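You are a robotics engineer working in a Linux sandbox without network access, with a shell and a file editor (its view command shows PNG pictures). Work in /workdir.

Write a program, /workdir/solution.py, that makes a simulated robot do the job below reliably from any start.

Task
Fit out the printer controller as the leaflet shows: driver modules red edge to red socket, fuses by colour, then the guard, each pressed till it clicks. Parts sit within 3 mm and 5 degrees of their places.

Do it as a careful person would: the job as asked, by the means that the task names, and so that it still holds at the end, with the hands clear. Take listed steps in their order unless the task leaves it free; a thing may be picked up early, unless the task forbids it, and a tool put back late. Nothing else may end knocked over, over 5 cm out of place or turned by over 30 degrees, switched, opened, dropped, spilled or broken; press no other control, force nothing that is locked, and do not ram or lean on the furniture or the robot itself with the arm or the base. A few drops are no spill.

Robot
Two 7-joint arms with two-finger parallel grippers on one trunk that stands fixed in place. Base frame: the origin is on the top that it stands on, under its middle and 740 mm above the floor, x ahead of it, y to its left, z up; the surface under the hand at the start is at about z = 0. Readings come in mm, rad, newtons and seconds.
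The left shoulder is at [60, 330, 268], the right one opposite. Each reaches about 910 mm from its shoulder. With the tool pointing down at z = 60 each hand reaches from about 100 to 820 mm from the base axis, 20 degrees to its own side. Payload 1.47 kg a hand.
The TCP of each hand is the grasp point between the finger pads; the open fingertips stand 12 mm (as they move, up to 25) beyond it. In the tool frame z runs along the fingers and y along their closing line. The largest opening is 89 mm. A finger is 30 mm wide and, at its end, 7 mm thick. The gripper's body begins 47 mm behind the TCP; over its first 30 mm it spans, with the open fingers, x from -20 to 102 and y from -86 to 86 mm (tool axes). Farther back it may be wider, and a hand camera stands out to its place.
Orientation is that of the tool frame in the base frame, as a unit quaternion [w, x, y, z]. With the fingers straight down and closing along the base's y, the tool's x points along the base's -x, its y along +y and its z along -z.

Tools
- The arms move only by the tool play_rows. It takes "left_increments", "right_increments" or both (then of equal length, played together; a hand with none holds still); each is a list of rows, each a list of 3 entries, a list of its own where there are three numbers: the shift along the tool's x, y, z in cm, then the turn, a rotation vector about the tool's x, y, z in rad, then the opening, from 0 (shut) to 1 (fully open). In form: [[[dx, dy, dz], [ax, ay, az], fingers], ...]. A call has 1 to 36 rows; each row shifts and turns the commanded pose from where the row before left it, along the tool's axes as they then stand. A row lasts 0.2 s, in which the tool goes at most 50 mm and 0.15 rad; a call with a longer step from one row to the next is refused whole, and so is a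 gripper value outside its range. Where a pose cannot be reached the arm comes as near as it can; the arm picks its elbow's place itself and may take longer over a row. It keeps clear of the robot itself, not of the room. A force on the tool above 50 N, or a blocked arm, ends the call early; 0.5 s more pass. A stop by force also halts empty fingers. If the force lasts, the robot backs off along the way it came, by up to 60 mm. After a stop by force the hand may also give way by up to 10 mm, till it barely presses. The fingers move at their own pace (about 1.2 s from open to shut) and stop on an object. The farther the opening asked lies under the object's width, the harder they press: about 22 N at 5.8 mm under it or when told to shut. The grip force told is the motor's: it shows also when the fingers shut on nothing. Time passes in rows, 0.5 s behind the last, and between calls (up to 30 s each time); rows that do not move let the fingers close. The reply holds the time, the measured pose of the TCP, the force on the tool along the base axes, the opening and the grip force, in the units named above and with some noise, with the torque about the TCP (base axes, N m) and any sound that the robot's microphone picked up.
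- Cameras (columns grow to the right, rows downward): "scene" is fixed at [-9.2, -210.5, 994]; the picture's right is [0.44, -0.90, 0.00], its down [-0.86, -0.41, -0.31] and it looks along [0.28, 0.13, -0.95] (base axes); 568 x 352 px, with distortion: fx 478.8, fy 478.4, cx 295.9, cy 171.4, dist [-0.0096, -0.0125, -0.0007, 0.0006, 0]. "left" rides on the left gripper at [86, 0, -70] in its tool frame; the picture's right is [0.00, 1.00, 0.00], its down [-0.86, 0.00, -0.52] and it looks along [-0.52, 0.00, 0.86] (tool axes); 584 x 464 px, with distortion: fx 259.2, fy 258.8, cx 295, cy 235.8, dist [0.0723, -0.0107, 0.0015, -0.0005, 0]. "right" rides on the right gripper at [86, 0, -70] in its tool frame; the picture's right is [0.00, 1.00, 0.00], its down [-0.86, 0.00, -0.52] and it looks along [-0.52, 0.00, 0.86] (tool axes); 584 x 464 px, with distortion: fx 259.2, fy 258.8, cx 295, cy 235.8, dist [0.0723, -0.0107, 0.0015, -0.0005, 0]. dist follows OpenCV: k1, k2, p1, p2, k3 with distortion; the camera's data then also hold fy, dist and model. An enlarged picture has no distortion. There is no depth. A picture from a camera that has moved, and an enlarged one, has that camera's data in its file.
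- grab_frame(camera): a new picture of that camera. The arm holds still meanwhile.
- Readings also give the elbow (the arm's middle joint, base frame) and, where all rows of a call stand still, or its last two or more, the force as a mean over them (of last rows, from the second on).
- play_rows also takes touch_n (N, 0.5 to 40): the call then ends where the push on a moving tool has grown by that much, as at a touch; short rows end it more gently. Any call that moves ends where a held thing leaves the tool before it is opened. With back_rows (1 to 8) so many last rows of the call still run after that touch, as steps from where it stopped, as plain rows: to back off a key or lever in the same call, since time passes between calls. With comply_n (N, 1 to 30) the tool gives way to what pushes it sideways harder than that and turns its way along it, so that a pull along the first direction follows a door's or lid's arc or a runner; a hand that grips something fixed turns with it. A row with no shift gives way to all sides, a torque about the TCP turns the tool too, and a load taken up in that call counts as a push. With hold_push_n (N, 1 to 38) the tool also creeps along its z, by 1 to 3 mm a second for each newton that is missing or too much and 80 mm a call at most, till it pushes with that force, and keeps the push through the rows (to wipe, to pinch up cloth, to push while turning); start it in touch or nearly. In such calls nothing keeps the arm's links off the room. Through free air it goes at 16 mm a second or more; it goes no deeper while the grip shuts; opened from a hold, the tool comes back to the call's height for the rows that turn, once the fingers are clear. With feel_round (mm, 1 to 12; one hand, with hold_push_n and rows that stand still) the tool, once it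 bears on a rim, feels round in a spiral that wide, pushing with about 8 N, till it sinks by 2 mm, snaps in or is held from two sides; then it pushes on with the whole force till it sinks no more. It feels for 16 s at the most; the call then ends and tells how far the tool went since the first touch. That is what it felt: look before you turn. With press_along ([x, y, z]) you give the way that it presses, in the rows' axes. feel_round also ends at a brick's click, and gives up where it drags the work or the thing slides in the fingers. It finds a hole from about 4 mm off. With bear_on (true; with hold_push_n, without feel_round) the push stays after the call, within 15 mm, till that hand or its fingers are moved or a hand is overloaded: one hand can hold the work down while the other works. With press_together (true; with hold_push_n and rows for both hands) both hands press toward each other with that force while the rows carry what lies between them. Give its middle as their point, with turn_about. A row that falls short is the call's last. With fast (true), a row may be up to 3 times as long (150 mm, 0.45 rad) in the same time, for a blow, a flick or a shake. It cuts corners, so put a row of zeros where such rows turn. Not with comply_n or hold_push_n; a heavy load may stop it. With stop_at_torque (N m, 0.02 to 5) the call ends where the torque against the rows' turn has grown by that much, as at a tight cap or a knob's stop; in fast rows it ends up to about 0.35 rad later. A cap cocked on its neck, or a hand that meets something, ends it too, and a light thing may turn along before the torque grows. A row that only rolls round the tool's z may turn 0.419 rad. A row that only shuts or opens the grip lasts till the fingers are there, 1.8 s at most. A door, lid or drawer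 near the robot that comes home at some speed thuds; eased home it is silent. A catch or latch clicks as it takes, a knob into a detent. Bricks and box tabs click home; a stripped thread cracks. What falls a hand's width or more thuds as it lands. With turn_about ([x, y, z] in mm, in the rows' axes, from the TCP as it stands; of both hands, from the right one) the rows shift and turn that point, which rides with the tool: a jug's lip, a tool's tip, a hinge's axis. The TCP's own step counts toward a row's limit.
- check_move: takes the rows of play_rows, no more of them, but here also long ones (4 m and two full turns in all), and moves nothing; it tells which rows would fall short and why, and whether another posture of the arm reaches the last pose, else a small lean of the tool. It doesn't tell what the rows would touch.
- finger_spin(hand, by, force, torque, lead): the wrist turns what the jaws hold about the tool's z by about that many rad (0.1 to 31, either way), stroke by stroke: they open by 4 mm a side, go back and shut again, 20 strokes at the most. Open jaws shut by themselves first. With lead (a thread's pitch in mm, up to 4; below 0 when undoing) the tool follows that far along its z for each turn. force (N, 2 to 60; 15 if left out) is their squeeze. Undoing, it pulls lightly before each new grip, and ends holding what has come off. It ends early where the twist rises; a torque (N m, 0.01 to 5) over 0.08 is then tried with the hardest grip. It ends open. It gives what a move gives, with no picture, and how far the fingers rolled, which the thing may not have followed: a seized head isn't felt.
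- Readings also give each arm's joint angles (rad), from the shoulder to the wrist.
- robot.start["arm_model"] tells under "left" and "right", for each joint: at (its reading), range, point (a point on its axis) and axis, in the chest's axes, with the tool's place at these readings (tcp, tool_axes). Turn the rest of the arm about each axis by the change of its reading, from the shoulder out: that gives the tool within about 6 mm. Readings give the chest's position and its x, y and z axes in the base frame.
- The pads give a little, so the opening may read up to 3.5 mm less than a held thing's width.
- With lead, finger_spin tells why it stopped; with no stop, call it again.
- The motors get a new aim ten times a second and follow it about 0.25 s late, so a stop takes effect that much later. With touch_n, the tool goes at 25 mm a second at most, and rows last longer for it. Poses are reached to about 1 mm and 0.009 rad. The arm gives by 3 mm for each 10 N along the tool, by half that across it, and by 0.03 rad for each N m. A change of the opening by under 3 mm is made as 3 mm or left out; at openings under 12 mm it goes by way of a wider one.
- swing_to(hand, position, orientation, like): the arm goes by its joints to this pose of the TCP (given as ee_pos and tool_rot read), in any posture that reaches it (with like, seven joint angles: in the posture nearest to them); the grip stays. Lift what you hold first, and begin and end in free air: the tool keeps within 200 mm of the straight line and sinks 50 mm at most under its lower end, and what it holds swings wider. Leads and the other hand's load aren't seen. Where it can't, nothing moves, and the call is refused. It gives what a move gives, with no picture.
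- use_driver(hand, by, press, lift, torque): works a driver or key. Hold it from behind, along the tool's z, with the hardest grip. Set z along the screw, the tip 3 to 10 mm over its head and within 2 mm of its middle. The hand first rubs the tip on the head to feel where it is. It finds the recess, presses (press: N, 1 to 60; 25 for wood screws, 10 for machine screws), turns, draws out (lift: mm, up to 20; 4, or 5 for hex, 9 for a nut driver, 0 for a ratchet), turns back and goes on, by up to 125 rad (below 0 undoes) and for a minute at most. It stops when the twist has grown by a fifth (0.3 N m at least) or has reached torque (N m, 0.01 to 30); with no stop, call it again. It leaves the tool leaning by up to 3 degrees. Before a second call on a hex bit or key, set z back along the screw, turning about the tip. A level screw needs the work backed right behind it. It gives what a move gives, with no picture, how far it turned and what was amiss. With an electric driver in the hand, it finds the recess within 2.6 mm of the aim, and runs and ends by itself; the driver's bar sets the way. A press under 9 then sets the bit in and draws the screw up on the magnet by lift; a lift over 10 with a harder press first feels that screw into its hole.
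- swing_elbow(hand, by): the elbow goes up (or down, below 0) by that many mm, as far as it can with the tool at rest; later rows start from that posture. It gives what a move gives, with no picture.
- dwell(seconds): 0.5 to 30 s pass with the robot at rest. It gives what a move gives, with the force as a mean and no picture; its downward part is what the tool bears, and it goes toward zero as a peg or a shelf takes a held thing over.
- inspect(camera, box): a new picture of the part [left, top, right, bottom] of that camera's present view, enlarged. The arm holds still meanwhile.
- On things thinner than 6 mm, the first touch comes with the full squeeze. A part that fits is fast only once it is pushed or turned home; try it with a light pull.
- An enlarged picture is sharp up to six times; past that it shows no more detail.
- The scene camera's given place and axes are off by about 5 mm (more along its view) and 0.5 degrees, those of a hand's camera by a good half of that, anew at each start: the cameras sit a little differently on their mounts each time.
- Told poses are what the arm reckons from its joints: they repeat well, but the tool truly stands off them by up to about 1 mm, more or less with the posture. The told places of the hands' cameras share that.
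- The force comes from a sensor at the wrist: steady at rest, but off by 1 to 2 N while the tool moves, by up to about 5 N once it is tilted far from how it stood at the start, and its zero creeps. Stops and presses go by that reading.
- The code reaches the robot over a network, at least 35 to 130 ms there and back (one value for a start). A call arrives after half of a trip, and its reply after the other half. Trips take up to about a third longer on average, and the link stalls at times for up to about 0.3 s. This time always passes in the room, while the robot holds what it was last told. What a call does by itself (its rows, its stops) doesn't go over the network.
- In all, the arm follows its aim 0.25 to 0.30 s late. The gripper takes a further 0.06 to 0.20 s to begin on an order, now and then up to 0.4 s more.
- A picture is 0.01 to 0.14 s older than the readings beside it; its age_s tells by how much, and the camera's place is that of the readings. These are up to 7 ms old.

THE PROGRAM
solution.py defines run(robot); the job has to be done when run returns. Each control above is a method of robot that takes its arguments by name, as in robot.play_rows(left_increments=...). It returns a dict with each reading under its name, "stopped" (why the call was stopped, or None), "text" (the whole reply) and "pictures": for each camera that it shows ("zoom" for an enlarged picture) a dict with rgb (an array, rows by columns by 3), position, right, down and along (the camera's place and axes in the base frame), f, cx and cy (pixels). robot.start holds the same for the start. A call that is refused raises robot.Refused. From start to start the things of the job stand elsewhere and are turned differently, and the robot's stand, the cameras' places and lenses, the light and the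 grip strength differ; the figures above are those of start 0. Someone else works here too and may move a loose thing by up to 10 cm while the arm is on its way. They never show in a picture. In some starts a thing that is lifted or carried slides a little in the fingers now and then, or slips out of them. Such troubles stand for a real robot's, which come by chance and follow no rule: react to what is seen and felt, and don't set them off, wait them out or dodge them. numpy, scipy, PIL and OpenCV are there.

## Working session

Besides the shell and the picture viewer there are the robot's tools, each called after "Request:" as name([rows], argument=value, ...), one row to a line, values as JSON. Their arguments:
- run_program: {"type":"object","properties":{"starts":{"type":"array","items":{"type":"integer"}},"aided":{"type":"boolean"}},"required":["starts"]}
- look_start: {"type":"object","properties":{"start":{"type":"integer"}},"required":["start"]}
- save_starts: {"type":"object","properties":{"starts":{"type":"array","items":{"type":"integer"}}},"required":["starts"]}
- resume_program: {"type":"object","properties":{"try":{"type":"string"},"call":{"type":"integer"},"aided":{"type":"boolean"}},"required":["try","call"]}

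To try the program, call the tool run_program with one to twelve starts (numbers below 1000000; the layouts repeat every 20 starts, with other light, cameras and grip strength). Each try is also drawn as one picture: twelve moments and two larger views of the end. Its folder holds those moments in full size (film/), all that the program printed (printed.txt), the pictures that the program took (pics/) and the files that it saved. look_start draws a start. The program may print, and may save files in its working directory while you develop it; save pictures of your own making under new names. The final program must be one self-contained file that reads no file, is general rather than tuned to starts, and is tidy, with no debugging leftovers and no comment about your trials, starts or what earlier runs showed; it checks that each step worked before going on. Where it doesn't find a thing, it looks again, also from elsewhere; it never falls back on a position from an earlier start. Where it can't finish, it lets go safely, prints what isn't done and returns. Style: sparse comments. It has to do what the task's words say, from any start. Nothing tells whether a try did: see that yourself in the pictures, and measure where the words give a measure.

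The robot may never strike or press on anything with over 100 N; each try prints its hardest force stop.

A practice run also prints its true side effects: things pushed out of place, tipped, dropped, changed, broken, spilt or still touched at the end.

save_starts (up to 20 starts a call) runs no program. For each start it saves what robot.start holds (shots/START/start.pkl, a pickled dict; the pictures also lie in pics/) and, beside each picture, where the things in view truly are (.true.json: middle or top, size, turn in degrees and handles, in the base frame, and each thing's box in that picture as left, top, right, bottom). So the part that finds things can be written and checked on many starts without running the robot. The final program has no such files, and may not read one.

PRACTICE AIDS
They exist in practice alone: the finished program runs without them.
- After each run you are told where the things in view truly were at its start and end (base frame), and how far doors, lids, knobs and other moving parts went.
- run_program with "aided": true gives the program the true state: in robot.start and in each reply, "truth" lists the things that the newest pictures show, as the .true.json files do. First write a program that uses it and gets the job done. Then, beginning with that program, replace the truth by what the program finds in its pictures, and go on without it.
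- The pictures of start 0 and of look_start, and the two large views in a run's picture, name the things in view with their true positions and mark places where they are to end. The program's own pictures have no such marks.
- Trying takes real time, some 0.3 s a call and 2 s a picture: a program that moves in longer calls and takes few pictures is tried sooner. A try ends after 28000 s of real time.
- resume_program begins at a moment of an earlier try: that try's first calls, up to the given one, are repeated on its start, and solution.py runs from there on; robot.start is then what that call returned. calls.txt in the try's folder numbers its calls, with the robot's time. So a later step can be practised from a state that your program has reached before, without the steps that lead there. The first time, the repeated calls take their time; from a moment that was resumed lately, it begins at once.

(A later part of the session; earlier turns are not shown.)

```bash
cd /workdir/dev; ls; wc -l p*_*.py x*.py; cat p1_geo.py p2_models.py
```

```text
base.py
build.sh
ctl.pkl
ctl2.pkl
ed.py
eng0.py
lg.sh
lg2.sh
m_board.py
m_ctl.py
m_ctl2.py
m_guard.py
m_parts.py
mont.py
p1_geo.py
p2_models.py
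p3_vis.py
p4_arm.py
p5_task.py
p6_job.py
parts0.pkl
pics.py
rect.py
show.py
t1.py
t_a.py
t_b.py
t_bias.py
t_cal.py
t_cal2.py
t_common.py
t_dbg.py
t_dims.py
t_fitdims.py
t_gd.py
t_hand.py
t_haze.py
t_loc.py
t_parts.py
t_plan.py
t_scene.py
t_screen.py
t_seat.py
t_slip.py
t_top.py
x1.py
x2.py
x3.py
x4.py
x5.py
x6.py
x7.py
x8.py
x9.py
x_common.py
  132 p1_geo.py
  252 p2_models.py
  289 p3_vis.py
  210 p4_arm.py
  187 p5_task.py
  447 p6_job.py
   49 x1.py
   36 x2.py
   45 x3.py
   24 x4.py
   14 x5.py
   38 x6.py
   10 x7.py
   33 x8.py
   15 x9.py
   43 x_common.py
 1824 total
"""Fits out the printer controller: four driver modules, two fuses, then the guard.

Lengths are in mm. Poses are 4x4 matrices. Things are modelled as sets of boxes; they are found
by colour, measured by fitting the models' edges to enlarged pictures, and turned upright by
setting them down and gripping them anew.
"""
import collections
import copy
import functools
import itertools

import cv2
import numpy as np
from scipy.optimize import least_squares
from scipy.spatial.transform import Rotation

X, Y, Z = EYE = np.eye(3)
rad, norm, inv = np.radians, np.linalg.norm, np.linalg.inv
rng = np.random.default_rng(0)


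# ---------------------------------------------------------------- geometry

def turn(vector):
    return Rotation.from_rotvec(vector).as_matrix()


def turn_vector(R):
    return Rotation.from_matrix(R).as_rotvec()


def unit(v):
    return v / (norm(v, axis=-1, keepdims=True) + 1e-12)


def angle(a, b):
    return np.degrees(np.arccos(np.clip(np.sum(unit(a) * unit(b), -1), -1, 1)))


def pose(R=EYE, t=(0, 0, 0)):
    R, t = np.asarray(R, float), np.asarray(t, float)
    T = np.zeros(np.broadcast_shapes(R.shape[:-2], t.shape[:-1]) + (4, 4))
    T[..., :3, :3], T[..., :3, 3], T[..., 3, 3] = R, t, 1
    return T


def shift(t):
    return pose(EYE, t)


def apply(T, points):
    return np.asarray(points, float) @ T[:3, :3].T + T[:3, 3]


def nudge(T, step, about):
    """T shifted by step[:3] and turned by step[3:] round its own point `about`."""
    R = turn(step[..., 3:]) @ T[..., :3, :3]
    return pose(R, T[..., :3, 3] + (T[..., :3, :3] - R) @ about + step[..., :3])


def apart(A, B, about=(0, 0, 0)):
    return (norm(apply(A, about) - apply(B, about)),
            np.degrees(norm(turn_vector(A[:3, :3].T @ B[:3, :3]))))


def align(a, b):
    """The least turn that takes direction a to b."""
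    return turn(unit(np.cross(a, b)) * rad(angle(a, b))[..., None])


def sphere(n):
    k = np.arange(n) + 0.5
    z, a = 1 - 2 * k / n, k * np.pi * (3 - 5 ** 0.5)
    return np.stack([np.sqrt(1 - z * z) * np.cos(a), np.sqrt(1 - z * z) * np.sin(a), z], 1)


def grid(*axes):
    return np.stack(np.meshgrid(*axes, indexing="ij"), -1).reshape(-1, len(axes)).astype(float)


def ray_hits(origins, ways, boxes):
    """How far each ray runs to each box (centre, half size); inf where it misses."""
    near, far = -np.inf, np.inf
    for k in range(3):
        rate = 1 / np.where(np.abs(ways[:, k]) < 1e-9, 1e-9, ways[:, k])[:, None]
        middle = (boxes[:, k] - origins[:, k, None]) * rate
        reach = boxes[:, 3 + k] * np.abs(rate)
        near, far = np.maximum(near, middle - reach), np.minimum(far, middle + reach)
    return np.where((near <= far) & (far > 0), near, np.inf)


def first_hit(origins, ways, shapes):
    """How far each ray runs to the nearest of the shapes (pose, boxes)."""
    runs = np.full(len(ways), np.inf)
    for T, boxes in shapes:
        runs = np.minimum(runs, ray_hits(apply(inv(T), origins), ways @ T[:3, :3], boxes).min(1))
    return runs


def clearance(poses, boxes, obstacles, cap=3.0):
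    """How far the boxes, at each of the poses, stay from the obstacles (pose, boxes), up to cap."""
    least = np.full(len(poses), float(cap))
    for (T, fixed), first in itertools.product(obstacles, range(0, len(poses), 1500)):
        local = inv(T) @ poses[first:first + 1500]
        own = local[:, :3, :3].transpose(0, 2, 1)
        between = (boxes[:, :3] @ own + local[:, None, :3, 3])[:, :, None] - fixed[:, :3]
        gap = (np.abs(between) - (boxes[:, 3:] @ np.abs(own))[:, :, None] - fixed[:, 3:]).max(-1)
        n, k, m = np.nonzero(gap < cap)
        crossed = unit(np.cross(own[n][:, :, None], EYE) + 1e-6).reshape(-1, 9, 3)
        axes = np.concatenate([own[n], crossed], 1)
        more = (np.abs(axes @ between[n, k, m, :, None]) - np.abs(axes) @ fixed[m, 3:, None]
                - np.abs(axes @ local[n, :3, :3]) @ boxes[k, 3:, None])
        np.minimum.at(least, first + n, np.maximum(gap[n, k, m], more.max((1, 2))))
    return least


def corners(boxes):
    return boxes[:, None, :3] + boxes[:, None, 3:] * grid(*[(-1, 1)] * 3)


def grown(boxes, by):
    return boxes + np.repeat([0, by], 3)


def lowest(T, boxes):
    return (T[..., 2, :3] @ corners(boxes).reshape(-1, 3).T).min(-1) + T[..., 2, 3]


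def raised(T, by):
    return shift(np.multiply.outer(by, Z)) @ T


# ---------------------------------------------------------------- models

PAINTS = ["blue", "gold", "red", "black", "grey", "pins", "green", "orange", "wood", "paper",
          "not green", "not wood", "not paper"]
DIRECTIONS, NOTHING, HALF_TURN = sphere(500), np.zeros((0, 6)), pose(turn(Z * np.pi))
ATTITUDES = np.array([turn(Z * a) @ align(up, Z) for up in sphere(150) for a in rad(np.arange(0, 360, 15))])
# A box that the pads may pinch along an axis, and wider boxes that they must then miss.
Hold = collections.namedtuple("Hold", "axis centre size keep_off cost for_pressing")


class Model:
    """Boxes, with sample points along their edges and painted points on their faces."""

    def __init__(self, name, spacing, centre=(0, 0, 0)):
        self.name, self.colour, self.spacing = name, name.split()[0], spacing
        self.centre = np.array(centre, float)
        self.boxes, self.glass, self.edges, self.pitch = NOTHING, NOTHING, np.zeros((0, 14)), np.inf
        self.painted, self.marks, self.faces = np.zeros((0, 7)), np.zeros((0, 4)), None
        self.holds, self.rests, self.prongs, self.grain = [], [], 0, 1.0
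        self.span, self.sights = 60, [((0, 0, 2), 70)]
        self.attitudes, self.turns = ATTITUDES, [np.eye(4), HALF_TURN]

    @property
    def solid(self):
        return self.painted[:, :6] if len(self.painted) else self.boxes

    @property
    def bulk(self):
        return np.vstack([self.solid, self.glass])

    def line(self, middle, along, half, n1=Z, n2=Z, rounding=0.0):
        n = max(1, round(2 * half / self.spacing))
        half = max(half - 0.3 - rounding, 0.01)
        rows = [[*(middle + along * half * ((2 * k + 1) / n - 1)), *along, *n1, *n2, rounding, self.pitch]
                for k in range(n)]
        self.edges = np.vstack([self.edges, rows])

    def box(self, centre, size, paint=None, rounding=0.0, edges="all"):
        centre, half = np.array(centre, float), np.array(size) / 2
        self.boxes = np.vstack([self.boxes, [*centre, *half]])
        if paint:
            self.paint(centre, size, paint)
        for a, i, j in itertools.product(range(3), (-1, 1), (-1, 1)):
            n1, n2 = EYE[a - 1] * i, EYE[a - 2] * j
            if edges == "all" or edges == "upper" and min(n1[2], n2[2]) >= 0 or edges == "upright" and a == 2:
                self.line(centre + (n1 + n2) * half, EYE[a], half[a], n1, n2, rounding)

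    def paint(self, centre, size, paint):
        self.painted = np.vstack([self.painted, [*centre, *np.array(size) / 2, PAINTS.index(paint)]])

    def outline(self, centre, width, length, corner=0):
        for side in (-1, 1):
            self.line(np.array(centre) + Y * side * length / 2, X, width / 2 - corner)
            self.line(np.array(centre) + X * side * width / 2, Y, length / 2 - corner)

    def mark(self, points, paint):
        self.marks = np.vstack([self.marks, np.c_[points, np.full(len(points), PAINTS.index(paint))]])

    def hold(self, axis, centre, size, keep_off=NOTHING, cost=0.0, for_pressing=False):
        self.holds.append(Hold(axis, np.array(centre, float), np.array(size, float), keep_off, cost, for_pressing))

    def seen_from(self, ways):
        """For each viewing direction the painted points in sight: x, y, z, paint (-1 pads)."""
        if len(self.marks):
            return np.where(ways[:, 2, None, None] < -0.2, self.marks, -1).astype(np.float32)
        if self.faces is None:
            reach = norm(corners(self.solid) - self.centre, axis=2).max()
            sheet = grid(*[np.linspace(-reach, reach, 34)] * 2, [-60])
            self.grain, seen = (2 * reach / 33) ** 2, []
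            for way in DIRECTIONS:
                origins = self.centre + sheet @ align(Z, way).T
                runs = ray_hits(origins, np.tile(way, (len(sheet), 1)), self.painted)
                hit = np.isfinite(runs.min(1))
                seen.append(np.c_[origins[hit] + runs.min(1)[hit, None] * way,
                                  self.painted[runs.argmin(1)[hit], 6]])
            self.faces = np.full((len(seen), max(map(len, seen)), 4), -1, np.float32)
            for face, points in zip(self.faces, seen):
                face[:len(points)] = points
        return self.faces[(ways @ DIRECTIONS.T).argmax(1)]

    def contour(self, eye, reach=0):
        """The edge points in sight from `eye` with no like edge within `reach`, and their directions."""
        edges = self.edges[self.edges[:, 13] > 3 * reach]
        at, along, n1, n2 = (edges[:, k:k + 3] for k in (0, 3, 6, 9))
        ray = unit(eye - at)
        f1, f2 = (ray * n1).sum(1), (ray * n2).sum(1)
        out = unit(np.cross(along, ray))
        out *= np.sign((out * (n1 + n2)).sum(1))[:, None]
        out = np.where(((f1 > 0) & (f2 > 0))[:, None], unit(n1 + n2), out)
        ok = (np.maximum(f1, f2) > 0.1) & ((np.minimum(f1, f2) < 0) | (edges[:, 12] < 1))
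        ok[ok] = np.isinf(ray_hits((at + 0.06 * (n1 + n2))[ok], ray[ok], self.boxes)).all(1)
        return (at + edges[:, 12:13] * (out - n1 - n2))[ok], along[ok]


class Thing:
    """A model at a pose. With a carrier (an arm, the controller) it rides along."""

    def __init__(self, model, T, carrier=None):
        self.model, self.carrier = model, carrier
        self.pose = T

    @property
    def pose(self):
        return self.carrier.pose @ self.local if self.carrier else self.local

    @pose.setter
    def pose(self, T):
        self.local = inv(self.carrier.pose) @ T if self.carrier else T

    @property
    def centre(self):
        return apply(self.pose, self.model.centre)

    @property
    def shape(self):
        return self.pose, self.model.solid


def make_module(colour):
    """Origin between the headers' undersides; the red edge lies at -x."""
    m = Model(colour + " module", 1.2, (0, 0, 10.6))
    m.box((0, 0, 3.3), (15.3, 20.4, 1.6), "grey", 0.1)
    for side, paint in ((-1, "red"), (1, "black")):
        m.box((6.55 * side, 0, 1.25), (2.2, 20.2, 2.5), paint, 0.1)
        m.box((7 * side, 0, 4.7), (1.3, 20.2, 1.2), paint, 0.1)
        m.paint((6.35 * side, 0, -3), (0.7, 18.5, 6), "pins")
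        for k in range(8):
            m.box((6.35 * side, 2.54 * (k - 3.5), -3), (0.7, 0.7, 6), edges="upright")
    m.box((0, 0, 5.55), (12, 15, 2.9), rounding=0.1)
    for k in range(6):
        m.box((0, 2.77 * (k - 2.5), 12), (12, 1.15, 10), rounding=0.1)
    m.paint((0, 0, 10.55), (12, 15, 12.9), colour)
    base = np.array([[0, 0, 0, 7.65, 10.2, 6]])
    for axis, cost in ((0, 0.2), (1, 0)):
        m.hold(axis, (0, 0, 10.55), (12, 15, 12.9), base, cost, True)
        m.hold(axis, (0, 0, 2.5), (15.3, 20.4, 4), cost=0.7)
    m.hold(2, (0, 0, 5.5), (13.4, 15, 23), cost=0.6)
    m.rests = turn(rad([97 * Y, -97 * Y, 102 * X, -102 * X]))
    m.prongs, m.turns = 6, [np.eye(4)]
    return m


def make_fuse(colour):
    """Origin under the body, between the blades."""
    m = Model(colour + " fuse", 0.8, (0, 0, 6.3))
    m.box((0, 0, 5.25), (18.7, 4, 10.5), colour, 0.55)
    m.box((0, 0, 11.5), (19.25, 5.5, 2), colour, 0.55)
    for side in (-1, 1):
        m.box((4.62 * side, 0, -3.25), (5.1, 0.65, 6.5), "grey", 0.1)
    m.hold(0, (0, 0, 8.5), (19.2, 4.6, 8))
    m.hold(1, (0, 0, 9), (19, 5.4, 7), for_pressing=True)
    m.hold(2, (0, 0, 3), (14.5, 0.65, 19), cost=0.8)
    m.rests = turn(rad([86 * X, -86 * X]))
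    m.prongs = 6.5
    return m


SOCKETS = [(x, 22, 8.8) for x in (-48, -16, 16, 48)]
HOLDERS = [(-52, -24, 8.7), (-16, -24, 8.7)]
POSTS = grid((-83, 83), (-44, 44))
STANDS = [(-30, 55, 8.4), (30, 55, 8.4)]
GUARD_SEAT = (0, 0, 32)


def make_controller():
    """Origin on top of the circuit board, in its middle."""
    m = Model("controller", 2.0)
    m.box((0, 0, -0.8), (150, 84, 1.6))
    m.box((0, 0, -24), (200, 110, 32), edges=None)
    for x, y, z in SOCKETS:
        for side in (-1, 1):
            m.pitch = 4
            m.box((x + 6.35 * side, y, z / 2), (4, 22.6, z), rounding=0.2, edges="upper")
            m.pitch = 1.8
            for k in range(8):
                m.outline((x + 6.35 * side, y + 2.54 * (k - 3.5), z + 0.02), 1.39, 1.39)
        m.box((x, 38.5, 4), (12, 5, 8), edges=None)
        m.mark(grid([x - 6.35], y + np.linspace(-9, 9, 10), [z]), "red")
    for (x, y, z), colour in zip(HOLDERS, ("red", "blue")):
        m.pitch = 5
        m.box((x, y, z / 2), (23.9, 8.8, z), rounding=0.5, edges="upper")
        m.box((x, -35, -0.05), (24.2, 8.2, 0.2), edges=None)
        m.pitch = 2.5
        for side in (-1, 1):
            m.outline((x + 4.65 * side, y, z + 0.02), 5.9, 1.8)
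        m.mark(grid(x + np.array([-10, -9, 9, 10]), (-37, -35, -33), [0]), colour)
    m.box((21, -19, 0.85), (13.8, 13.8, 1.7), edges=None)
    m.box((59.4, -19, 6), (11, 24, 12), edges=None)
    m.box((43, -18, 5), (8, 20, 10), edges=None)
    for x, y in POSTS:
        m.box((x, y, 15.5), (9, 9, 47), edges=None)
        m.mark(grid([x], [y], np.linspace(0, 30, 8)), "orange")
    m.mark(grid(np.linspace(-70, 70, 15), (-8, -2, 4), [0]), "green")
    m.mark(grid((-71, 71), np.linspace(-30, 30, 7), [0]), "green")
    m.mark(grid((-80, 80), np.linspace(-30, 30, 7), [0]), "not green")
    m.mark(grid(np.linspace(-60, 60, 9), (-47, 47), [0]), "not green")
    return m


def make_board():
    """The board that the parts come on. Origin on its top, in the middle."""
    m = Model("board", 2.0)
    m.box((0, 0, -4.5), (130, 150, 9), rounding=0.5, edges="upper")
    for x, y in grid((-30, 30), (-35, 15)):
        m.box((x, y, 5.2), (10.2, 24, 10.4), rounding=0.5, edges="upper")
        m.mark(grid([x], y + np.linspace(-8, 8, 5), [9]), "not wood")
    for x, y, z in STANDS:
        for side in (-1, 1):
            m.box((x, y + 3.4 * side, z / 2), (22, 5, z), rounding=0.4, edges="upper")
        m.mark(grid(x + np.linspace(-8, 8, 5), (y - 3, y + 3), [7]), "not wood")
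    m.mark(grid((-60, -48, -10, 0, 10, 48, 60), np.linspace(-70, 70, 9), [0]), "wood")
    m.mark(grid((-77, -70, 70, 77), np.linspace(-70, 70, 7), [0]), "not wood")
    m.mark(grid(np.linspace(-60, 60, 7), (-87, -80, 80, 87), [0]), "not wood")
    return m


def make_leaflet():
    """Origin in the middle of the lower edge; y runs up the sheet."""
    m = Model("leaflet", 4.0)
    m.outline((0, 148.5, 0.02), 420, 297)
    m.box((0, 148.5, -45), (420, 297, 90), edges=None)
    m.mark(grid(np.linspace(-205, 205, 18), (3, 14, 130, 150, 290), [0]), "paper")
    m.mark(grid((-207, -196, 196, 207), np.linspace(10, 280, 12), [0]), "paper")
    m.mark(grid(np.linspace(-205, 205, 18), (-18, -7), [0]), "not paper")
    m.mark(grid((-228, -217, 217, 228), np.linspace(10, 280, 12), [0]), "not paper")
    return m


def make_guard():
    """Origin in the middle of the clear plate's underside."""
    m = Model("orange guard", 1.0, (0, 0, 13))
    m.box((0, 0, 13.1), (47.8, 13.5, 17.6), "orange", 2.3)
    m.pitch, m.spacing = 2, 5
    m.outline((0, 0, 4), 181.5, 103.8, corner=7)
    for (x, y), a in itertools.product(POSTS, np.arange(16) * np.pi / 8):
        m.line(np.array([x + 3 * np.cos(a), y + 3 * np.sin(a), 4]), turn(Z * a) @ Y, 0.1)
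    m.glass = np.array([[0, 0, 2, 91, 52, 2.0]])
    m.hold(1, (0, 0, 14), (26, 14, 12), m.glass, for_pressing=True)
    m.attitudes = np.vstack([ATTITUDES[ATTITUDES[:, 2, 2] > 0.75], turn(np.outer(rad(np.arange(0, 360, 6)), Z))])
    m.prongs, m.span = 7, 130
    m.sights = [((0, 0, 10), 120)] + [((x, y, 0), 60) for x, y in POSTS]
    return m


TABLE = np.eye(4), np.array([[300, 0, -50, 1500, 1500, 50.0]])
CONTROLLER, BOARD, LEAFLET, GUARD = make_controller(), make_board(), make_leaflet(), make_guard()
LYING = {CONTROLLER: shift(Z * 39.2), LEAFLET: pose(turn(X * rad(63.2))), BOARD: shift(Z * 8.8)}
BLUE_MODULE, GOLD_MODULE = make_module("blue"), make_module("gold")
RED_FUSE, BLUE_FUSE = make_fuse("red"), make_fuse("blue")
STEPS = list(zip([BLUE_MODULE] * 3 + [GOLD_MODULE, RED_FUSE, BLUE_FUSE, GUARD], SOCKETS + HOLDERS + [GUARD_SEAT]))
```

```bash
cd /workdir/dev; cat p3_vis.py p4_arm.py
```

```text
# ---------------------------------------------------------------- vision

def ramp(value, low, high):
    return np.clip((value - low) / (high - low), 0, 1)


def colours(rgb):
    """How much each pixel looks like each colour, from 0 to 1. The table counts as neutral grey."""
    r, g, b = cv2.split(cv2.GaussianBlur(rgb, (0, 0), 1.0))

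    def over(p, q):
        return (p - q) / (p + q + 10)

    warm, yellow = over(r, g), over(g, b)
    low, high = np.minimum(np.minimum(r, g), b), np.maximum(np.maximum(r, g), b)
    return {"blue": ramp(over(b, r), 0.1, 0.22) * ramp(over(b, g), 0.04, 0.12),
            "gold": ramp(yellow, 0.3, 0.42) * ramp(warm, 0.35, 0.27) * ramp(warm, -0.03, 0.04),
            "red": ramp(warm, 0.18, 0.3) * ramp(yellow - 0.15 * warm, 0.16, 0.06),
            "green": ramp(over(g, np.maximum(r, b)), 0.06, 0.16),
            "orange": ramp(warm, 0.24, 0.32) * ramp(yellow, 0.08, 0.18),
            "wood": ramp(over(r, b), 0.12, 0.2) * ramp(yellow, 0.42, 0.34) * ramp(warm, 0.28, 0.22),
            "plain": ramp(over(high, low), 0.27, 0.17),
            "paper": ramp(over(r, b), 0.025, 0.05) * ramp(over(high, low), 0.18, 0.13) * ramp(low, 45, 65),
            "light": high / np.median(high)}


def balance(view):
    """Gains that make the table, the largest plain surface, neutral."""
    plain = view.rgb[(view.colour["plain"] > 0.9) & (view.colour["light"] > 0.6)]
    return 1 / np.median(plain / (plain.mean(1, keepdims=True) + 0.01), 0)


class View:
    """An enlarged picture, its camera's pose, and the shapes that stand in the way of sight."""

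    def __init__(self, picture, camera, gains, screens):
        self.pose, self.f, self.middle = camera, picture["f"], np.array([picture["cx"], picture["cy"]])
        self.rgb = (picture["rgb"] * gains).astype(np.float32)
        self.size = np.array(self.rgb.shape[1::-1])
        self.soft = cv2.GaussianBlur(np.sqrt(self.rgb / 255), (0, 0), 0.8)
        self.colour = colours(self.rgb)
        self.screens, self.maps, self.depth, self.slack = list(screens), None, None, 0

    @property
    def eye(self):
        return self.pose[:3, 3]

    def past(self, shapes, slack=0):
        """The same view with more in the way, and with colours counted up to `slack` mm off."""
        view = copy.copy(self)
        view.screens, view.maps, view.slack = self.screens + list(shapes), None, slack
        return view

    def project(self, points):
        q = (points - self.eye) @ self.pose[:3, :3]
        return q[..., :2] / np.maximum(q[..., 2:], 1) * self.f + self.middle

    def ray(self, pixels):
        flat = (np.asarray(pixels, float) - self.middle) / self.f
        return unit(np.concatenate([flat, np.ones_like(flat[..., :1])], -1) @ self.pose[:3, :3].T)

    def inside(self, pixels, margin=0):
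        return ((pixels >= margin) & (pixels <= self.size - 1 - margin)).all(-1)

    def clear(self, points):
        ways = unit(self.eye - points)
        return first_hit(points, ways, self.screens) > norm(points - self.eye, axis=1)

    def uncovered(self, shapes, depth=np.inf):
        """1 for each pixel in which none of the shapes lies nearer than `depth`, else 0."""
        rows, columns = np.arange(2, self.size[1], 4), np.arange(2, self.size[0], 4)
        rays = self.ray(grid(rows, columns)[:, ::-1])
        free = first_hit(np.tile(self.eye, (len(rays), 1)), rays, shapes) >= depth
        return cv2.resize(free.reshape(len(rows), -1).astype(np.float32), tuple(self.size))

    def paint_maps(self, depth):
        """Per paint, the evidence of each pixel; none where something nearer than `depth` hides it."""
        if self.maps is None:
            c, scale, self.depth = self.colour, self.f / depth, depth
            dark = ramp(c["light"], 0.75, 0.5)
            maps = {k: 2 * c[k] - 1 for k in ("blue", "gold", "red", "orange", "wood", "paper")}
            maps.update({"not " + k: -3 * c[k] for k in ("green", "wood", "paper")})
            maps["green"] = c["green"] - 0.2
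            maps["black"] = c["plain"] * (0.3 + 1.2 * dark) - 0.8
            maps["grey"] = c["plain"] * (1.1 - 0.3 * dark) - 0.8
            maps["pins"] = np.minimum(1, 3.5 * cv2.GaussianBlur(c["gold"], (0, 0), 0.8 * scale)) - 0.5
            free, reach = self.uncovered(self.screens, depth), np.ones([2 * round(self.slack * scale) + 1] * 2)
            stack = [cv2.dilate(cv2.GaussianBlur(maps[k], (0, 0), max(0.7, 0.3 * scale)), reach) * free
                     for k in PAINTS]
            self.maps = np.pad(np.stack(stack), ((0, 1), (1, 1), (1, 1)))
        return self.maps

    def blobs(self, colours, known, ground):
        """Patches of the colours that the known shapes do not explain: their areas and places."""
        free = self.uncovered(known)
        for colour in colours:
            mask = (self.colour[colour] * free > 0.5).astype(np.uint8)
            _, _, stats, middles = cv2.connectedComponentsWithStats(cv2.morphologyEx(mask, cv2.MORPH_CLOSE, np.ones((3, 3))))
            rays = self.ray(middles[1:])
            runs = first_hit(np.tile(self.eye, (len(rays), 1)), rays, ground) - 10
            areas = stats[1:, cv2.CC_STAT_AREA] * (runs / self.f) ** 2
            yield from ((area, self.eye + ray * run) for area, ray, run in zip(areas, rays, runs) if 8 < area < 2500)


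def spots(views, colours, near, known):
    """For each colour that all the views see round `near`, the point where they see most of it."""
    steps, frees, found = grid(*[np.arange(-18, 19, 2)] * 3), [view.uncovered(known) for view in views], {}
    for colour in colours:
        votes = np.exp(-(steps ** 2).sum(1) / 900)
        for view, free in zip(views, frees):
            blurred = cv2.GaussianBlur(view.colour[colour] * free, (0, 0), 3.5 * view.f / norm(near - view.eye))
            votes = votes * cv2.remap(blurred, view.project(near + steps)[None].astype(np.float32), None, 1)[0]
        if votes.max() > 0.04 ** len(views):
            found[colour] = near + steps[votes.argmax()]
    return found


def paint_score(model, poses, views):
    total = np.zeros(len(poses))
    for view in views:
        local = (inv(view.pose) @ poses).astype(np.float32)
        centres = local[:, :3, :3] @ model.centre + local[:, :3, 3]
        maps = view.paint_maps(np.median(norm(centres, axis=1)))
        area = np.ones(len(poses)) if len(model.marks) else (view.depth / norm(centres, axis=1)) ** 2
        ways = np.einsum("nji,nj->ni", local[:, :3, :3], unit(centres))
        for k in range(0, len(poses), 500):
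            part, seen = local[k:k + 500], model.seen_from(ways[k:k + 500])
            q = seen[..., :3] @ part[:, :3, :3].transpose(0, 2, 1) + part[:, None, :3, 3]
            at = np.clip(q[..., :2] / np.maximum(q[..., 2:], 1) * view.f + view.middle + 1.5, 0, view.size + 1)
            at = at.astype(int)
            total[k:k + 500] += area[k:k + 500] * maps[seen[..., 3].astype(int), at[..., 1], at[..., 0]].sum(1)
    return total * model.grain


def climb(model, T, views, spread, rounds=7, count=120):
    """The pose near T whose paints agree best with the pictures. Rows of `spread` are search steps."""
    for k in range(rounds):
        steps = rng.normal(size=(count, len(spread))) @ spread * 0.72 ** k
        steps[0] = 0
        scores = paint_score(model, nudge(T, steps, model.centre), views)
        T = nudge(T, steps[np.argsort(-scores)[:count // 12]].mean(0), model.centre)
    return T, paint_score(model, T[None], views)[0]


def edge_matches(model, T, view, reach):
    """Model edge points, the picture's edges within `reach` mm of them, and how many were sought."""
    points, along = model.contour(apply(inv(T), view.eye), reach)
    world = apply(T, points)
    scale = view.f / norm(apply(T, model.centre) - view.eye)
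    span = max(2, round(reach * scale))
    at = view.project(world)
    way = view.project(world + along @ T[:3, :3].T) - at
    ok = view.inside(at, span + 3) & (norm(way, axis=1) > 0.3 * scale) & view.clear(world)
    points, at, way = points[ok], at[ok], unit(way[ok])
    normal = way[:, ::-1] * (-1, 1)
    if not len(at):
        return points, at, normal, 0
    steps = np.arange(-span - 2, span + 3)
    profile = 0
    for slide in (-0.25 * scale, 0, 0.25 * scale):
        where = (at[:, None] + steps[:, None] * normal[:, None] + slide * way[:, None]).astype(np.float32)
        profile = profile + cv2.remap(view.soft, where, None, cv2.INTER_LINEAR) / 3
    slope = norm(profile[:, 2:] - profile[:, :-2], axis=2) / 2
    peak = (slope[:, 1:-1] >= slope[:, 2:]) & (slope[:, 1:-1] > slope[:, :-2])
    best = (np.minimum(slope[:, 1:-1], 0.05) * peak * np.exp(-1.5 * (steps[2:-2] / span) ** 2)).argmax(1)
    rows = np.arange(len(best))
    before, top, after = (slope[rows, best + k] for k in range(3))
    offset = steps[2:-2][best] + 0.5 * (before - after) / np.minimum(before - 2 * top + after, -1e-6)
    ok = (top > 0.012) & peak[rows, best]
    return points[ok], (at + offset[:, None] * normal)[ok], normal[ok], len(at)


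def fit_edges(model, T, views, reaches=(1.2, 0.8, 0.6, 0.4, 0.3), free=np.eye(6), firmness=1e-3):
    """T refined on the pictures' edges, and the share of the model's edges that they bear out."""
    start = T
    for reach in reaches:
        matches = [edge_matches(model, T, view, reach) for view in views]
        for _ in range(3):
            rows, misses, pixel = [], [], []
            for view, (points, at, normal, _) in zip(views, matches):
                world = apply(T, points)
                across = unit(np.cross(view.ray(at), view.ray(at + normal[:, ::-1] * (1, -1))))
                rows.append(np.c_[across, np.cross(world - apply(T, model.centre), across)] @ free.T)
                misses.append(((view.eye - world) * across).sum(1))
                pixel.append(norm(world - view.eye, axis=1) / view.f)
            rows, misses, pixel = map(np.concatenate, (rows, misses, pixel))
            weights = 1 / (1 + (3 * misses / reach) ** 2) ** 2
            drift = np.r_[apply(T, model.centre) - apply(start, model.centre),
                          turn_vector(T[:3, :3] @ start[:3, :3].T)]
            prior = free * (firmness * np.array([1, 1, 1, 100, 100, 100]))
            step = np.linalg.solve((rows.T * weights) @ rows + prior @ free.T,
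                                   (rows.T * weights) @ misses - prior @ drift)
            T = nudge(T, step @ free, model.centre)
    sought = sum(match[3] for match in matches)
    return T, (np.abs(misses) < 0.06 + 0.7 * pixel).sum() / max(sought, 60)


def search_steps(model, T, view, size):
    depth = unit(apply(T, model.centre) - view.eye)
    return np.vstack([np.diag([1.3, 1.3, 1.3, 0.12, 0.12, 0.12]), [*(5 * depth), 0, 0, 0]]) * size


def settle(model, T, views, size=1.0):
    """A part's pose near T and its share of edges."""
    T = climb(model, T, views, search_steps(model, T, views[0], size))[0]
    T = fit_edges(model, T, views, np.geomspace(model.span / 50, 0.5, model.span // 15))[0]
    return T, np.mean([fit_edges(model, T, [view], (0.5, 0.3), firmness=5)[1] for view in views])


def way_round(model, T, views):
    """T or T after half a turn, whichever the paints bear out, and its paint score."""
    both = np.stack([T, T @ HALF_TURN])
    scores = paint_score(model, both, views)
    return both[scores.argmax()], scores.max() / len(views)


def distinct(poses, scores, count, gap):
    """The best poses that lie more than that many mm or degrees apart."""
    chosen = []
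    for k in np.argsort(-scores)[:400]:
        if len(chosen) < count and all(max(apart(poses[k], other)) > gap for other in chosen):
            chosen.append(poses[k])
    return chosen


def find_part(model, near, views):
    """The pose, share of edges and paint score of a part in any attitude whose colour is seen at `near`."""
    across, pull = 0.01 * EYE, 0.01 * model.attitudes @ model.centre
    for view in views:
        way = unit(near - view.eye)
        seen = model.seen_from(way @ model.attitudes)
        own = seen[..., 3:] == PAINTS.index(model.colour)
        middles = ((seen[..., :3] * own).sum(1) + model.centre) / (own.sum(1) + 1)
        flat = EYE - np.outer(way, way)
        across, pull = across + flat, pull + np.einsum("nij,nj->ni", model.attitudes, middles) @ flat
    poses = pose(model.attitudes, near - pull @ inv(across))
    chosen = distinct(poses, paint_score(model, poses, [view.past([], 0.8) for view in views]), 12, 28)
    rough = [climb(model, T, views, search_steps(model, T, views[0], 1.2), 5, 96) for T in chosen]
    rough.sort(key=lambda found: -found[1])
    finds = []
    for k in range(8):
        if k < 5 or 0.4 < max(finds, key=merit)[1] < 0.8:
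            T, share = settle(model, rough[k % len(rough)][0] if k < 5 else max(finds, key=merit)[0], views, 0.6)
            T, score = way_round(model, T, views)
            finds.append((T, share, score))
    return max(finds, key=merit)


def merit(found):
    return found[1] * max(found[2], 0) ** 0.5


def refit(model, T, views, spread, enough=0.85, tries=8, **options):
    """fit_edges from T and, while that falls short, from poses round it."""
    best = T, -1
    for k in range(tries):
        start = nudge(T, rng.normal(size=len(spread)) @ spread * min(k, 1), model.centre)
        best = max(best, fit_edges(model, start, views, **options), key=lambda fit: fit[1])
        if best[1] >= enough:
            break
    return best


def track(model, T, views, slides):
    """A part's pose near T and its share of edges. It may have moved by some of the steps in `slides`."""
    best = fit_edges(model, T, views, firmness=5)
    for size in (0.3, 0.6, 1, 2):
        if best[1] < 0.78:
            found = fit_edges(model, climb(model, T, views, slides * size, 5, 72)[0], views, firmness=5)
            best = found if found[1] > best[1] + 0.07 else best
    return best


LEVEL, UPRIGHT = np.eye(6)[[0, 1, 5]], np.eye(6)[[0, 1, 2, 5]]


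def locate(model, views):
    """Where a big thing lies on the table: its pose, its share of edges and its paint score."""
    turns = turn(np.outer(rad(np.arange(0, 360, 9)), Z))
    poses = pose(turns[:, None], grid(np.arange(120, 620, 14), np.arange(-480, 360, 14), [0])).reshape(-1, 4, 4)
    poses = poses @ LYING[model]
    rough = distinct(poses, paint_score(model, poses, [view.past([], 7) for view in views]), 10, 30)
    spread = LEVEL * (1, 1, 0, 0, 0, 0.01)
    near = [view.past([], 2.5) for view in views]
    rough = [climb(model, climb(model, T, near, 8 * spread)[0], views, 2 * spread, 4) for T in rough]
    rough.sort(key=lambda found: -found[1])
    fits = [(*refit(model, T, views, 1.5 * spread, 0.7, reaches=(5, 3, 2, 1.5, 1), free=LEVEL), score)
            for T, score in rough[:4]]
    return max(fits, key=merit)
# ---------------------------------------------------------------- arms

DOWN = np.diag([-1.0, 1, -1])
LENS, SIGHT = np.array([86.0, 0, -70]), unit(np.array([-0.518, 0, 0.8555]))
MOUNT = pose(np.c_[Y, np.cross(SIGHT, Y), SIGHT], LENS)
WIDEST = 88.9


def fingertip(width):
    """How far the fingertips stand beyond the TCP."""
    return (55 ** 2 - (width / 2 - 9) ** 2) ** 0.5 - 29.5


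def finger_boxes(width, opening):
    """The room that the fingers take up between two openings."""
    tip = fingertip(width)
    return np.array([box for side in (-1, 1) for box in (
        [0, side * ((width + opening) / 4 + 3.5), tip - 19, 15, (opening - width) / 4 + 3.5, 19],
        [0, side * (opening / 2 + 11), tip - 27, 9, 4.5, 20])])


def hand_boxes(width, opening):
    return np.vstack([finger_boxes(width, opening), [0, 0, -41, 24, opening / 2 + 46, 37],
                      [62, 0, -76, 42, 30, 17], [0, 0, -165, 45, 58, 88]])


def sight_boxes(width):
    """What the hand's own camera sees of the hand."""
    return np.vstack([finger_boxes(width, width)] + [[0, side * (width / 2 + 27), -44, 19, 19, 34] for side in (-1, 1)])


class Arm:
    def __init__(self, robot, side):
        self.robot, self.side, self.sign = robot, side, 1 if side == "left" else -1
        self.shoulder = np.array([60, 330 * self.sign, 268])
        self.mount, self.gains, self.opening, self.clicks, self.middle = MOUNT, None, WIDEST, 0, 0.0
        self.read(robot.start)
        self.aim = self.pose

    def read(self, reply):
        self.reply, self.stopped = reply, reply.get("stopped")
        value = {key[len(self.side) + 1:]: reply[key] for key in reply if key.startswith(self.side + "_")}
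        self.pose = pose(Rotation.from_quat(np.roll(value["tool_rot"], -1)).as_matrix(), value["ee_pos"])
        self.width, self.force, self.joints = value["width"], np.array(value["wrist_force"]), value["joint angles"]
        self.clicks += "snap" in str(reply.get("heard"))

    @property
    def gripping(self):
        return self.width > self.opening + 1.5

    @property
    def twisted(self):
        return self.pose[2, 2] < -0.95 and (self.joints[5] < 0.15 or max(np.abs(self.joints)[[2, 4]]) > 1.4)

    def heading(self, points):
        out = points - self.shoulder
        return np.arctan2(out[..., 1], out[..., 0])

    def posture(self, tools):
        """The tool's lean as a rotation vector, and its twist: 0 with the camera away from the shoulder."""
        lean = align(-Z, tools[..., :3, 2])
        side = np.einsum("...ji,...j->...i", lean, tools[..., :3, 0])
        twist = np.arctan2(side[..., 1], side[..., 0]) - self.heading(tools[..., :3, 3])
        return turn_vector(lean), (twist + np.pi) % (2 * np.pi) - np.pi

    def tool(self, points, twist, lean=0 * Z):
        return pose(turn(lean) @ turn(np.multiply.outer(self.heading(points) + twist + np.pi, Z)) @ DOWN, points)

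    def clearance(self, tools, boxes, obstacles, cap=3.0):
        """As clearance, with the wrist, which stands out towards the shoulder."""
        back = tools[:, :3, 3] - 247 * tools[:, :3, 2]
        inward = unit((self.shoulder - back) * (1, 1, 0)) @ EYE
        inward = np.einsum("nij,nj->ni", align(-Z, tools[:, :3, 2]), inward)
        wrists = pose(tools[:, :3, :3], back + 76 * inward)
        return np.minimum(clearance(tools, boxes, obstacles, cap),
                          clearance(wrists, np.array([[0, 0, 0, 48, 48, 48.0]]), obstacles, cap))

    def rows(self, goals, step, swing):
        rows, T = [], self.aim
        for goal in goals:
            way, spin = goal[:3, 3] - T[:3, 3], turn_vector(T[:3, :3].T @ goal[:3, :3])
            n = int(max(norm(way) / step, norm(spin) / swing)) + 1
            for k in range(n):
                R = T[:3, :3] @ turn(spin * k / n)
                rows.append([(way @ R / n / 10).tolist(), (spin / n).tolist(), self.opening / WIDEST])
            T = goal
        return rows

    def still(self, count):
        return [[[0, 0, 0], [0, 0, 0], self.opening / WIDEST]] * count

    def play(self, rows, **options):
        for k in range(0, len(rows), 36):
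            self.read(self.robot.play_rows(**{self.side + "_increments": rows[k:k + 36]}, **options))
            if self.stopped:
                break
        return not self.stopped

    def move(self, *goals, step=40, swing=0.14, **options):
        """Plays rows through the goals. The aim follows the pose that the robot was told to hold."""
        start = self.aim
        self.play(self.rows(goals, step, swing) + self.still(2), **options)
        self.aim = goals[-1]
        if self.stopped:
            way = unit(goals[-1][:3, 3] - start[:3, 3])
            self.aim = shift(way * (way @ (self.pose - self.aim)[:3, 3])) @ self.aim
        off, turned = apart(self.aim, self.pose)
        if "the measured one" in str(self.stopped) or (off > 1.8 or turned > 0.9) and (self.stopped or norm(self.force) < 6):
            self.aim = self.pose
        return not self.stopped and off < 9

    def bear(self, force, rest):
        """Steps the aim till the tool pushes down that hard and nothing pushes it aside. `rest` is the free reading."""
        for _ in range(14):
            felt = self.force - rest
            if abs(felt[2] - force) < 0.6 + 0.05 * force and norm(felt[:2]) < 2 + 0.1 * force:
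                break
            step = np.r_[np.clip(felt[:2] / 9, -0.6, 0.6), np.clip((felt[2] - force) / 2.8, -1.6, 3)]
            self.move(shift(step) @ self.aim, step=1)

    def feel_round(self):
        self.play(self.still(10), hold_push_n=20, feel_round=2.5)
        self.aim = self.pose

    def jaws(self, opening):
        self.opening = float(np.clip(opening, 0, WIDEST))
        return self.play(self.still(4))

    def swing(self, goal):
        """Goes to the goal by the joints, into the posture with the elbow up and the wrist straight."""
        self.read(self.robot.swing_to(hand=self.side, position=goal[:3, 3].tolist(),
                                      orientation=np.roll(Rotation.from_matrix(goal[:3, :3]).as_quat(), 1).tolist(),
                                      like=[-float(self.heading(goal[:3, 3])), -0.3, 0, 2, 0, 1.3, 0]))
        self.aim = self.pose

    def reaches(self, *goals):
        reply = self.robot.check_move(**{self.side + "_increments": self.rows(goals, 400, 0.8)})
        return not reply.get(self.side + " hand would fall short")

    def zoom(self, point, span):
        """An enlarged picture that spans about that many mm round the point."""
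        eye = self.pose @ self.mount
        q = apply(inv(eye), point)
        size = np.array([584, 464])
        half = np.clip(span / 2 / q[2] * 259 / 232, 1 / 6, 0.84) * size / 2
        flat = q[:2] / q[2]
        middle = np.clip(flat * (1 + 0.07 * min(flat @ flat, 1.5)) * 259 + size / 2, half, size - half)
        box = np.r_[middle - half, middle + half].round().astype(int).tolist()
        picture = self.robot.inspect(camera=self.side, box=box)["pictures"]["zoom"]
        if self.gains is None:
            self.gains = balance(View(picture, eye, 1, []))
        return View(picture, eye, self.gains, [(self.pose, sight_boxes(self.width))])


def calibrate(tools, sightings):
    """The camera's mount and the controller's pose, from its poses as seen from several tool poses."""
    points = grid((-60, 60), (-30, 30), (0, 9))
    first = tools[0] @ MOUNT @ sightings[0]

    def unpack(x):
        return MOUNT @ pose(turn(x[3:6] / 100), x[:3]), nudge(first, x[6:] / (1, 1, 1, 100, 100, 100), 0 * Z)

    def misses(x):
        mount, T = unpack(x)
        gaps = [apply(at @ mount @ seen, points) - apply(T, points) for at, seen in zip(tools, sightings)]
        return np.r_[np.ravel(gaps) / 0.5, x[:3] / 3, x[3:6] / 1.2, (T - LYING[CONTROLLER])[2] * (300, 300, 0, 3)]

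    fit = least_squares(misses, np.zeros(12), loss="soft_l1")
    return *unpack(fit.x), np.sqrt(np.mean(fit.fun[:-10] ** 2)) / 2


# ---------------------------------------------------------------- grips

Grip = collections.namedtuple("Grip", "hold opening pose")


@functools.cache
def grips(model, index):
    """For one of the model's holds: poses of the part in the tool frame, and how poor each grip is."""
    hold = model.holds[index]
    tip, spins = fingertip(hold.size[hold.axis]), turn(np.outer(rad(np.arange(0, 360, 5)), Y))
    turns = np.concatenate([spins, HALF_TURN[:3, :3] @ spins]) @ align(EYE[hold.axis], Y)
    offsets = grid((-15, -12, -9, -5, 0, 5, 9, 12, 15), [0], tip - np.arange(-5, 11, 0.75))
    face = grid(*[[0] if k == hold.axis else np.linspace(-0.45, 0.45, 8) for k in range(3)]) * hold.size
    face = (face @ turns.transpose(0, 2, 1))[:, None] + offsets[:, None]
    patch = ramp(np.minimum(15 - np.abs(face[..., 0]), tip - face[..., 2]), 0, 2.2).mean(-1)
    poses = pose(turns[:, None], offsets - (turns @ hold.centre)[:, None])
    costs = hold.cost + 1.5 * (1 - patch) ** 2 + 0.002 * offsets[:, 0] ** 2 + 0.01 * (tip - offsets[:, 2])
    return poses[patch > 0.18], costs[patch > 0.18]


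def backed_off(tools, by):
    """The tool poses moved as nearly upwards as the plane of the pads allows."""
    closing = tools[..., :3, 1]
    return shift(unit(Z - closing * closing[..., 2:]) * by) @ tools


def centred(T, hold, middle):
    """A part's pose in the tool frame after the jaws have squared it and brought it to their middle."""
    axis = T[:3, hold.axis]
    T = nudge(T, np.r_[0, 0, 0, turn_vector(align(axis, Y * np.sign(axis[1])))], hold.centre)
    return shift(Y * (middle - apply(T, hold.centre)[1])) @ T


def levelled(T, hold):
    """A part's pose with a hold's axis made level, where it nearly is: the jaws will square it."""
    axis = T[:3, hold.axis]
    return nudge(T, np.r_[0, 0, 0, turn_vector(align(axis, axis * (1, 1, abs(axis[2]) > 0.14)))], hold.centre)
```

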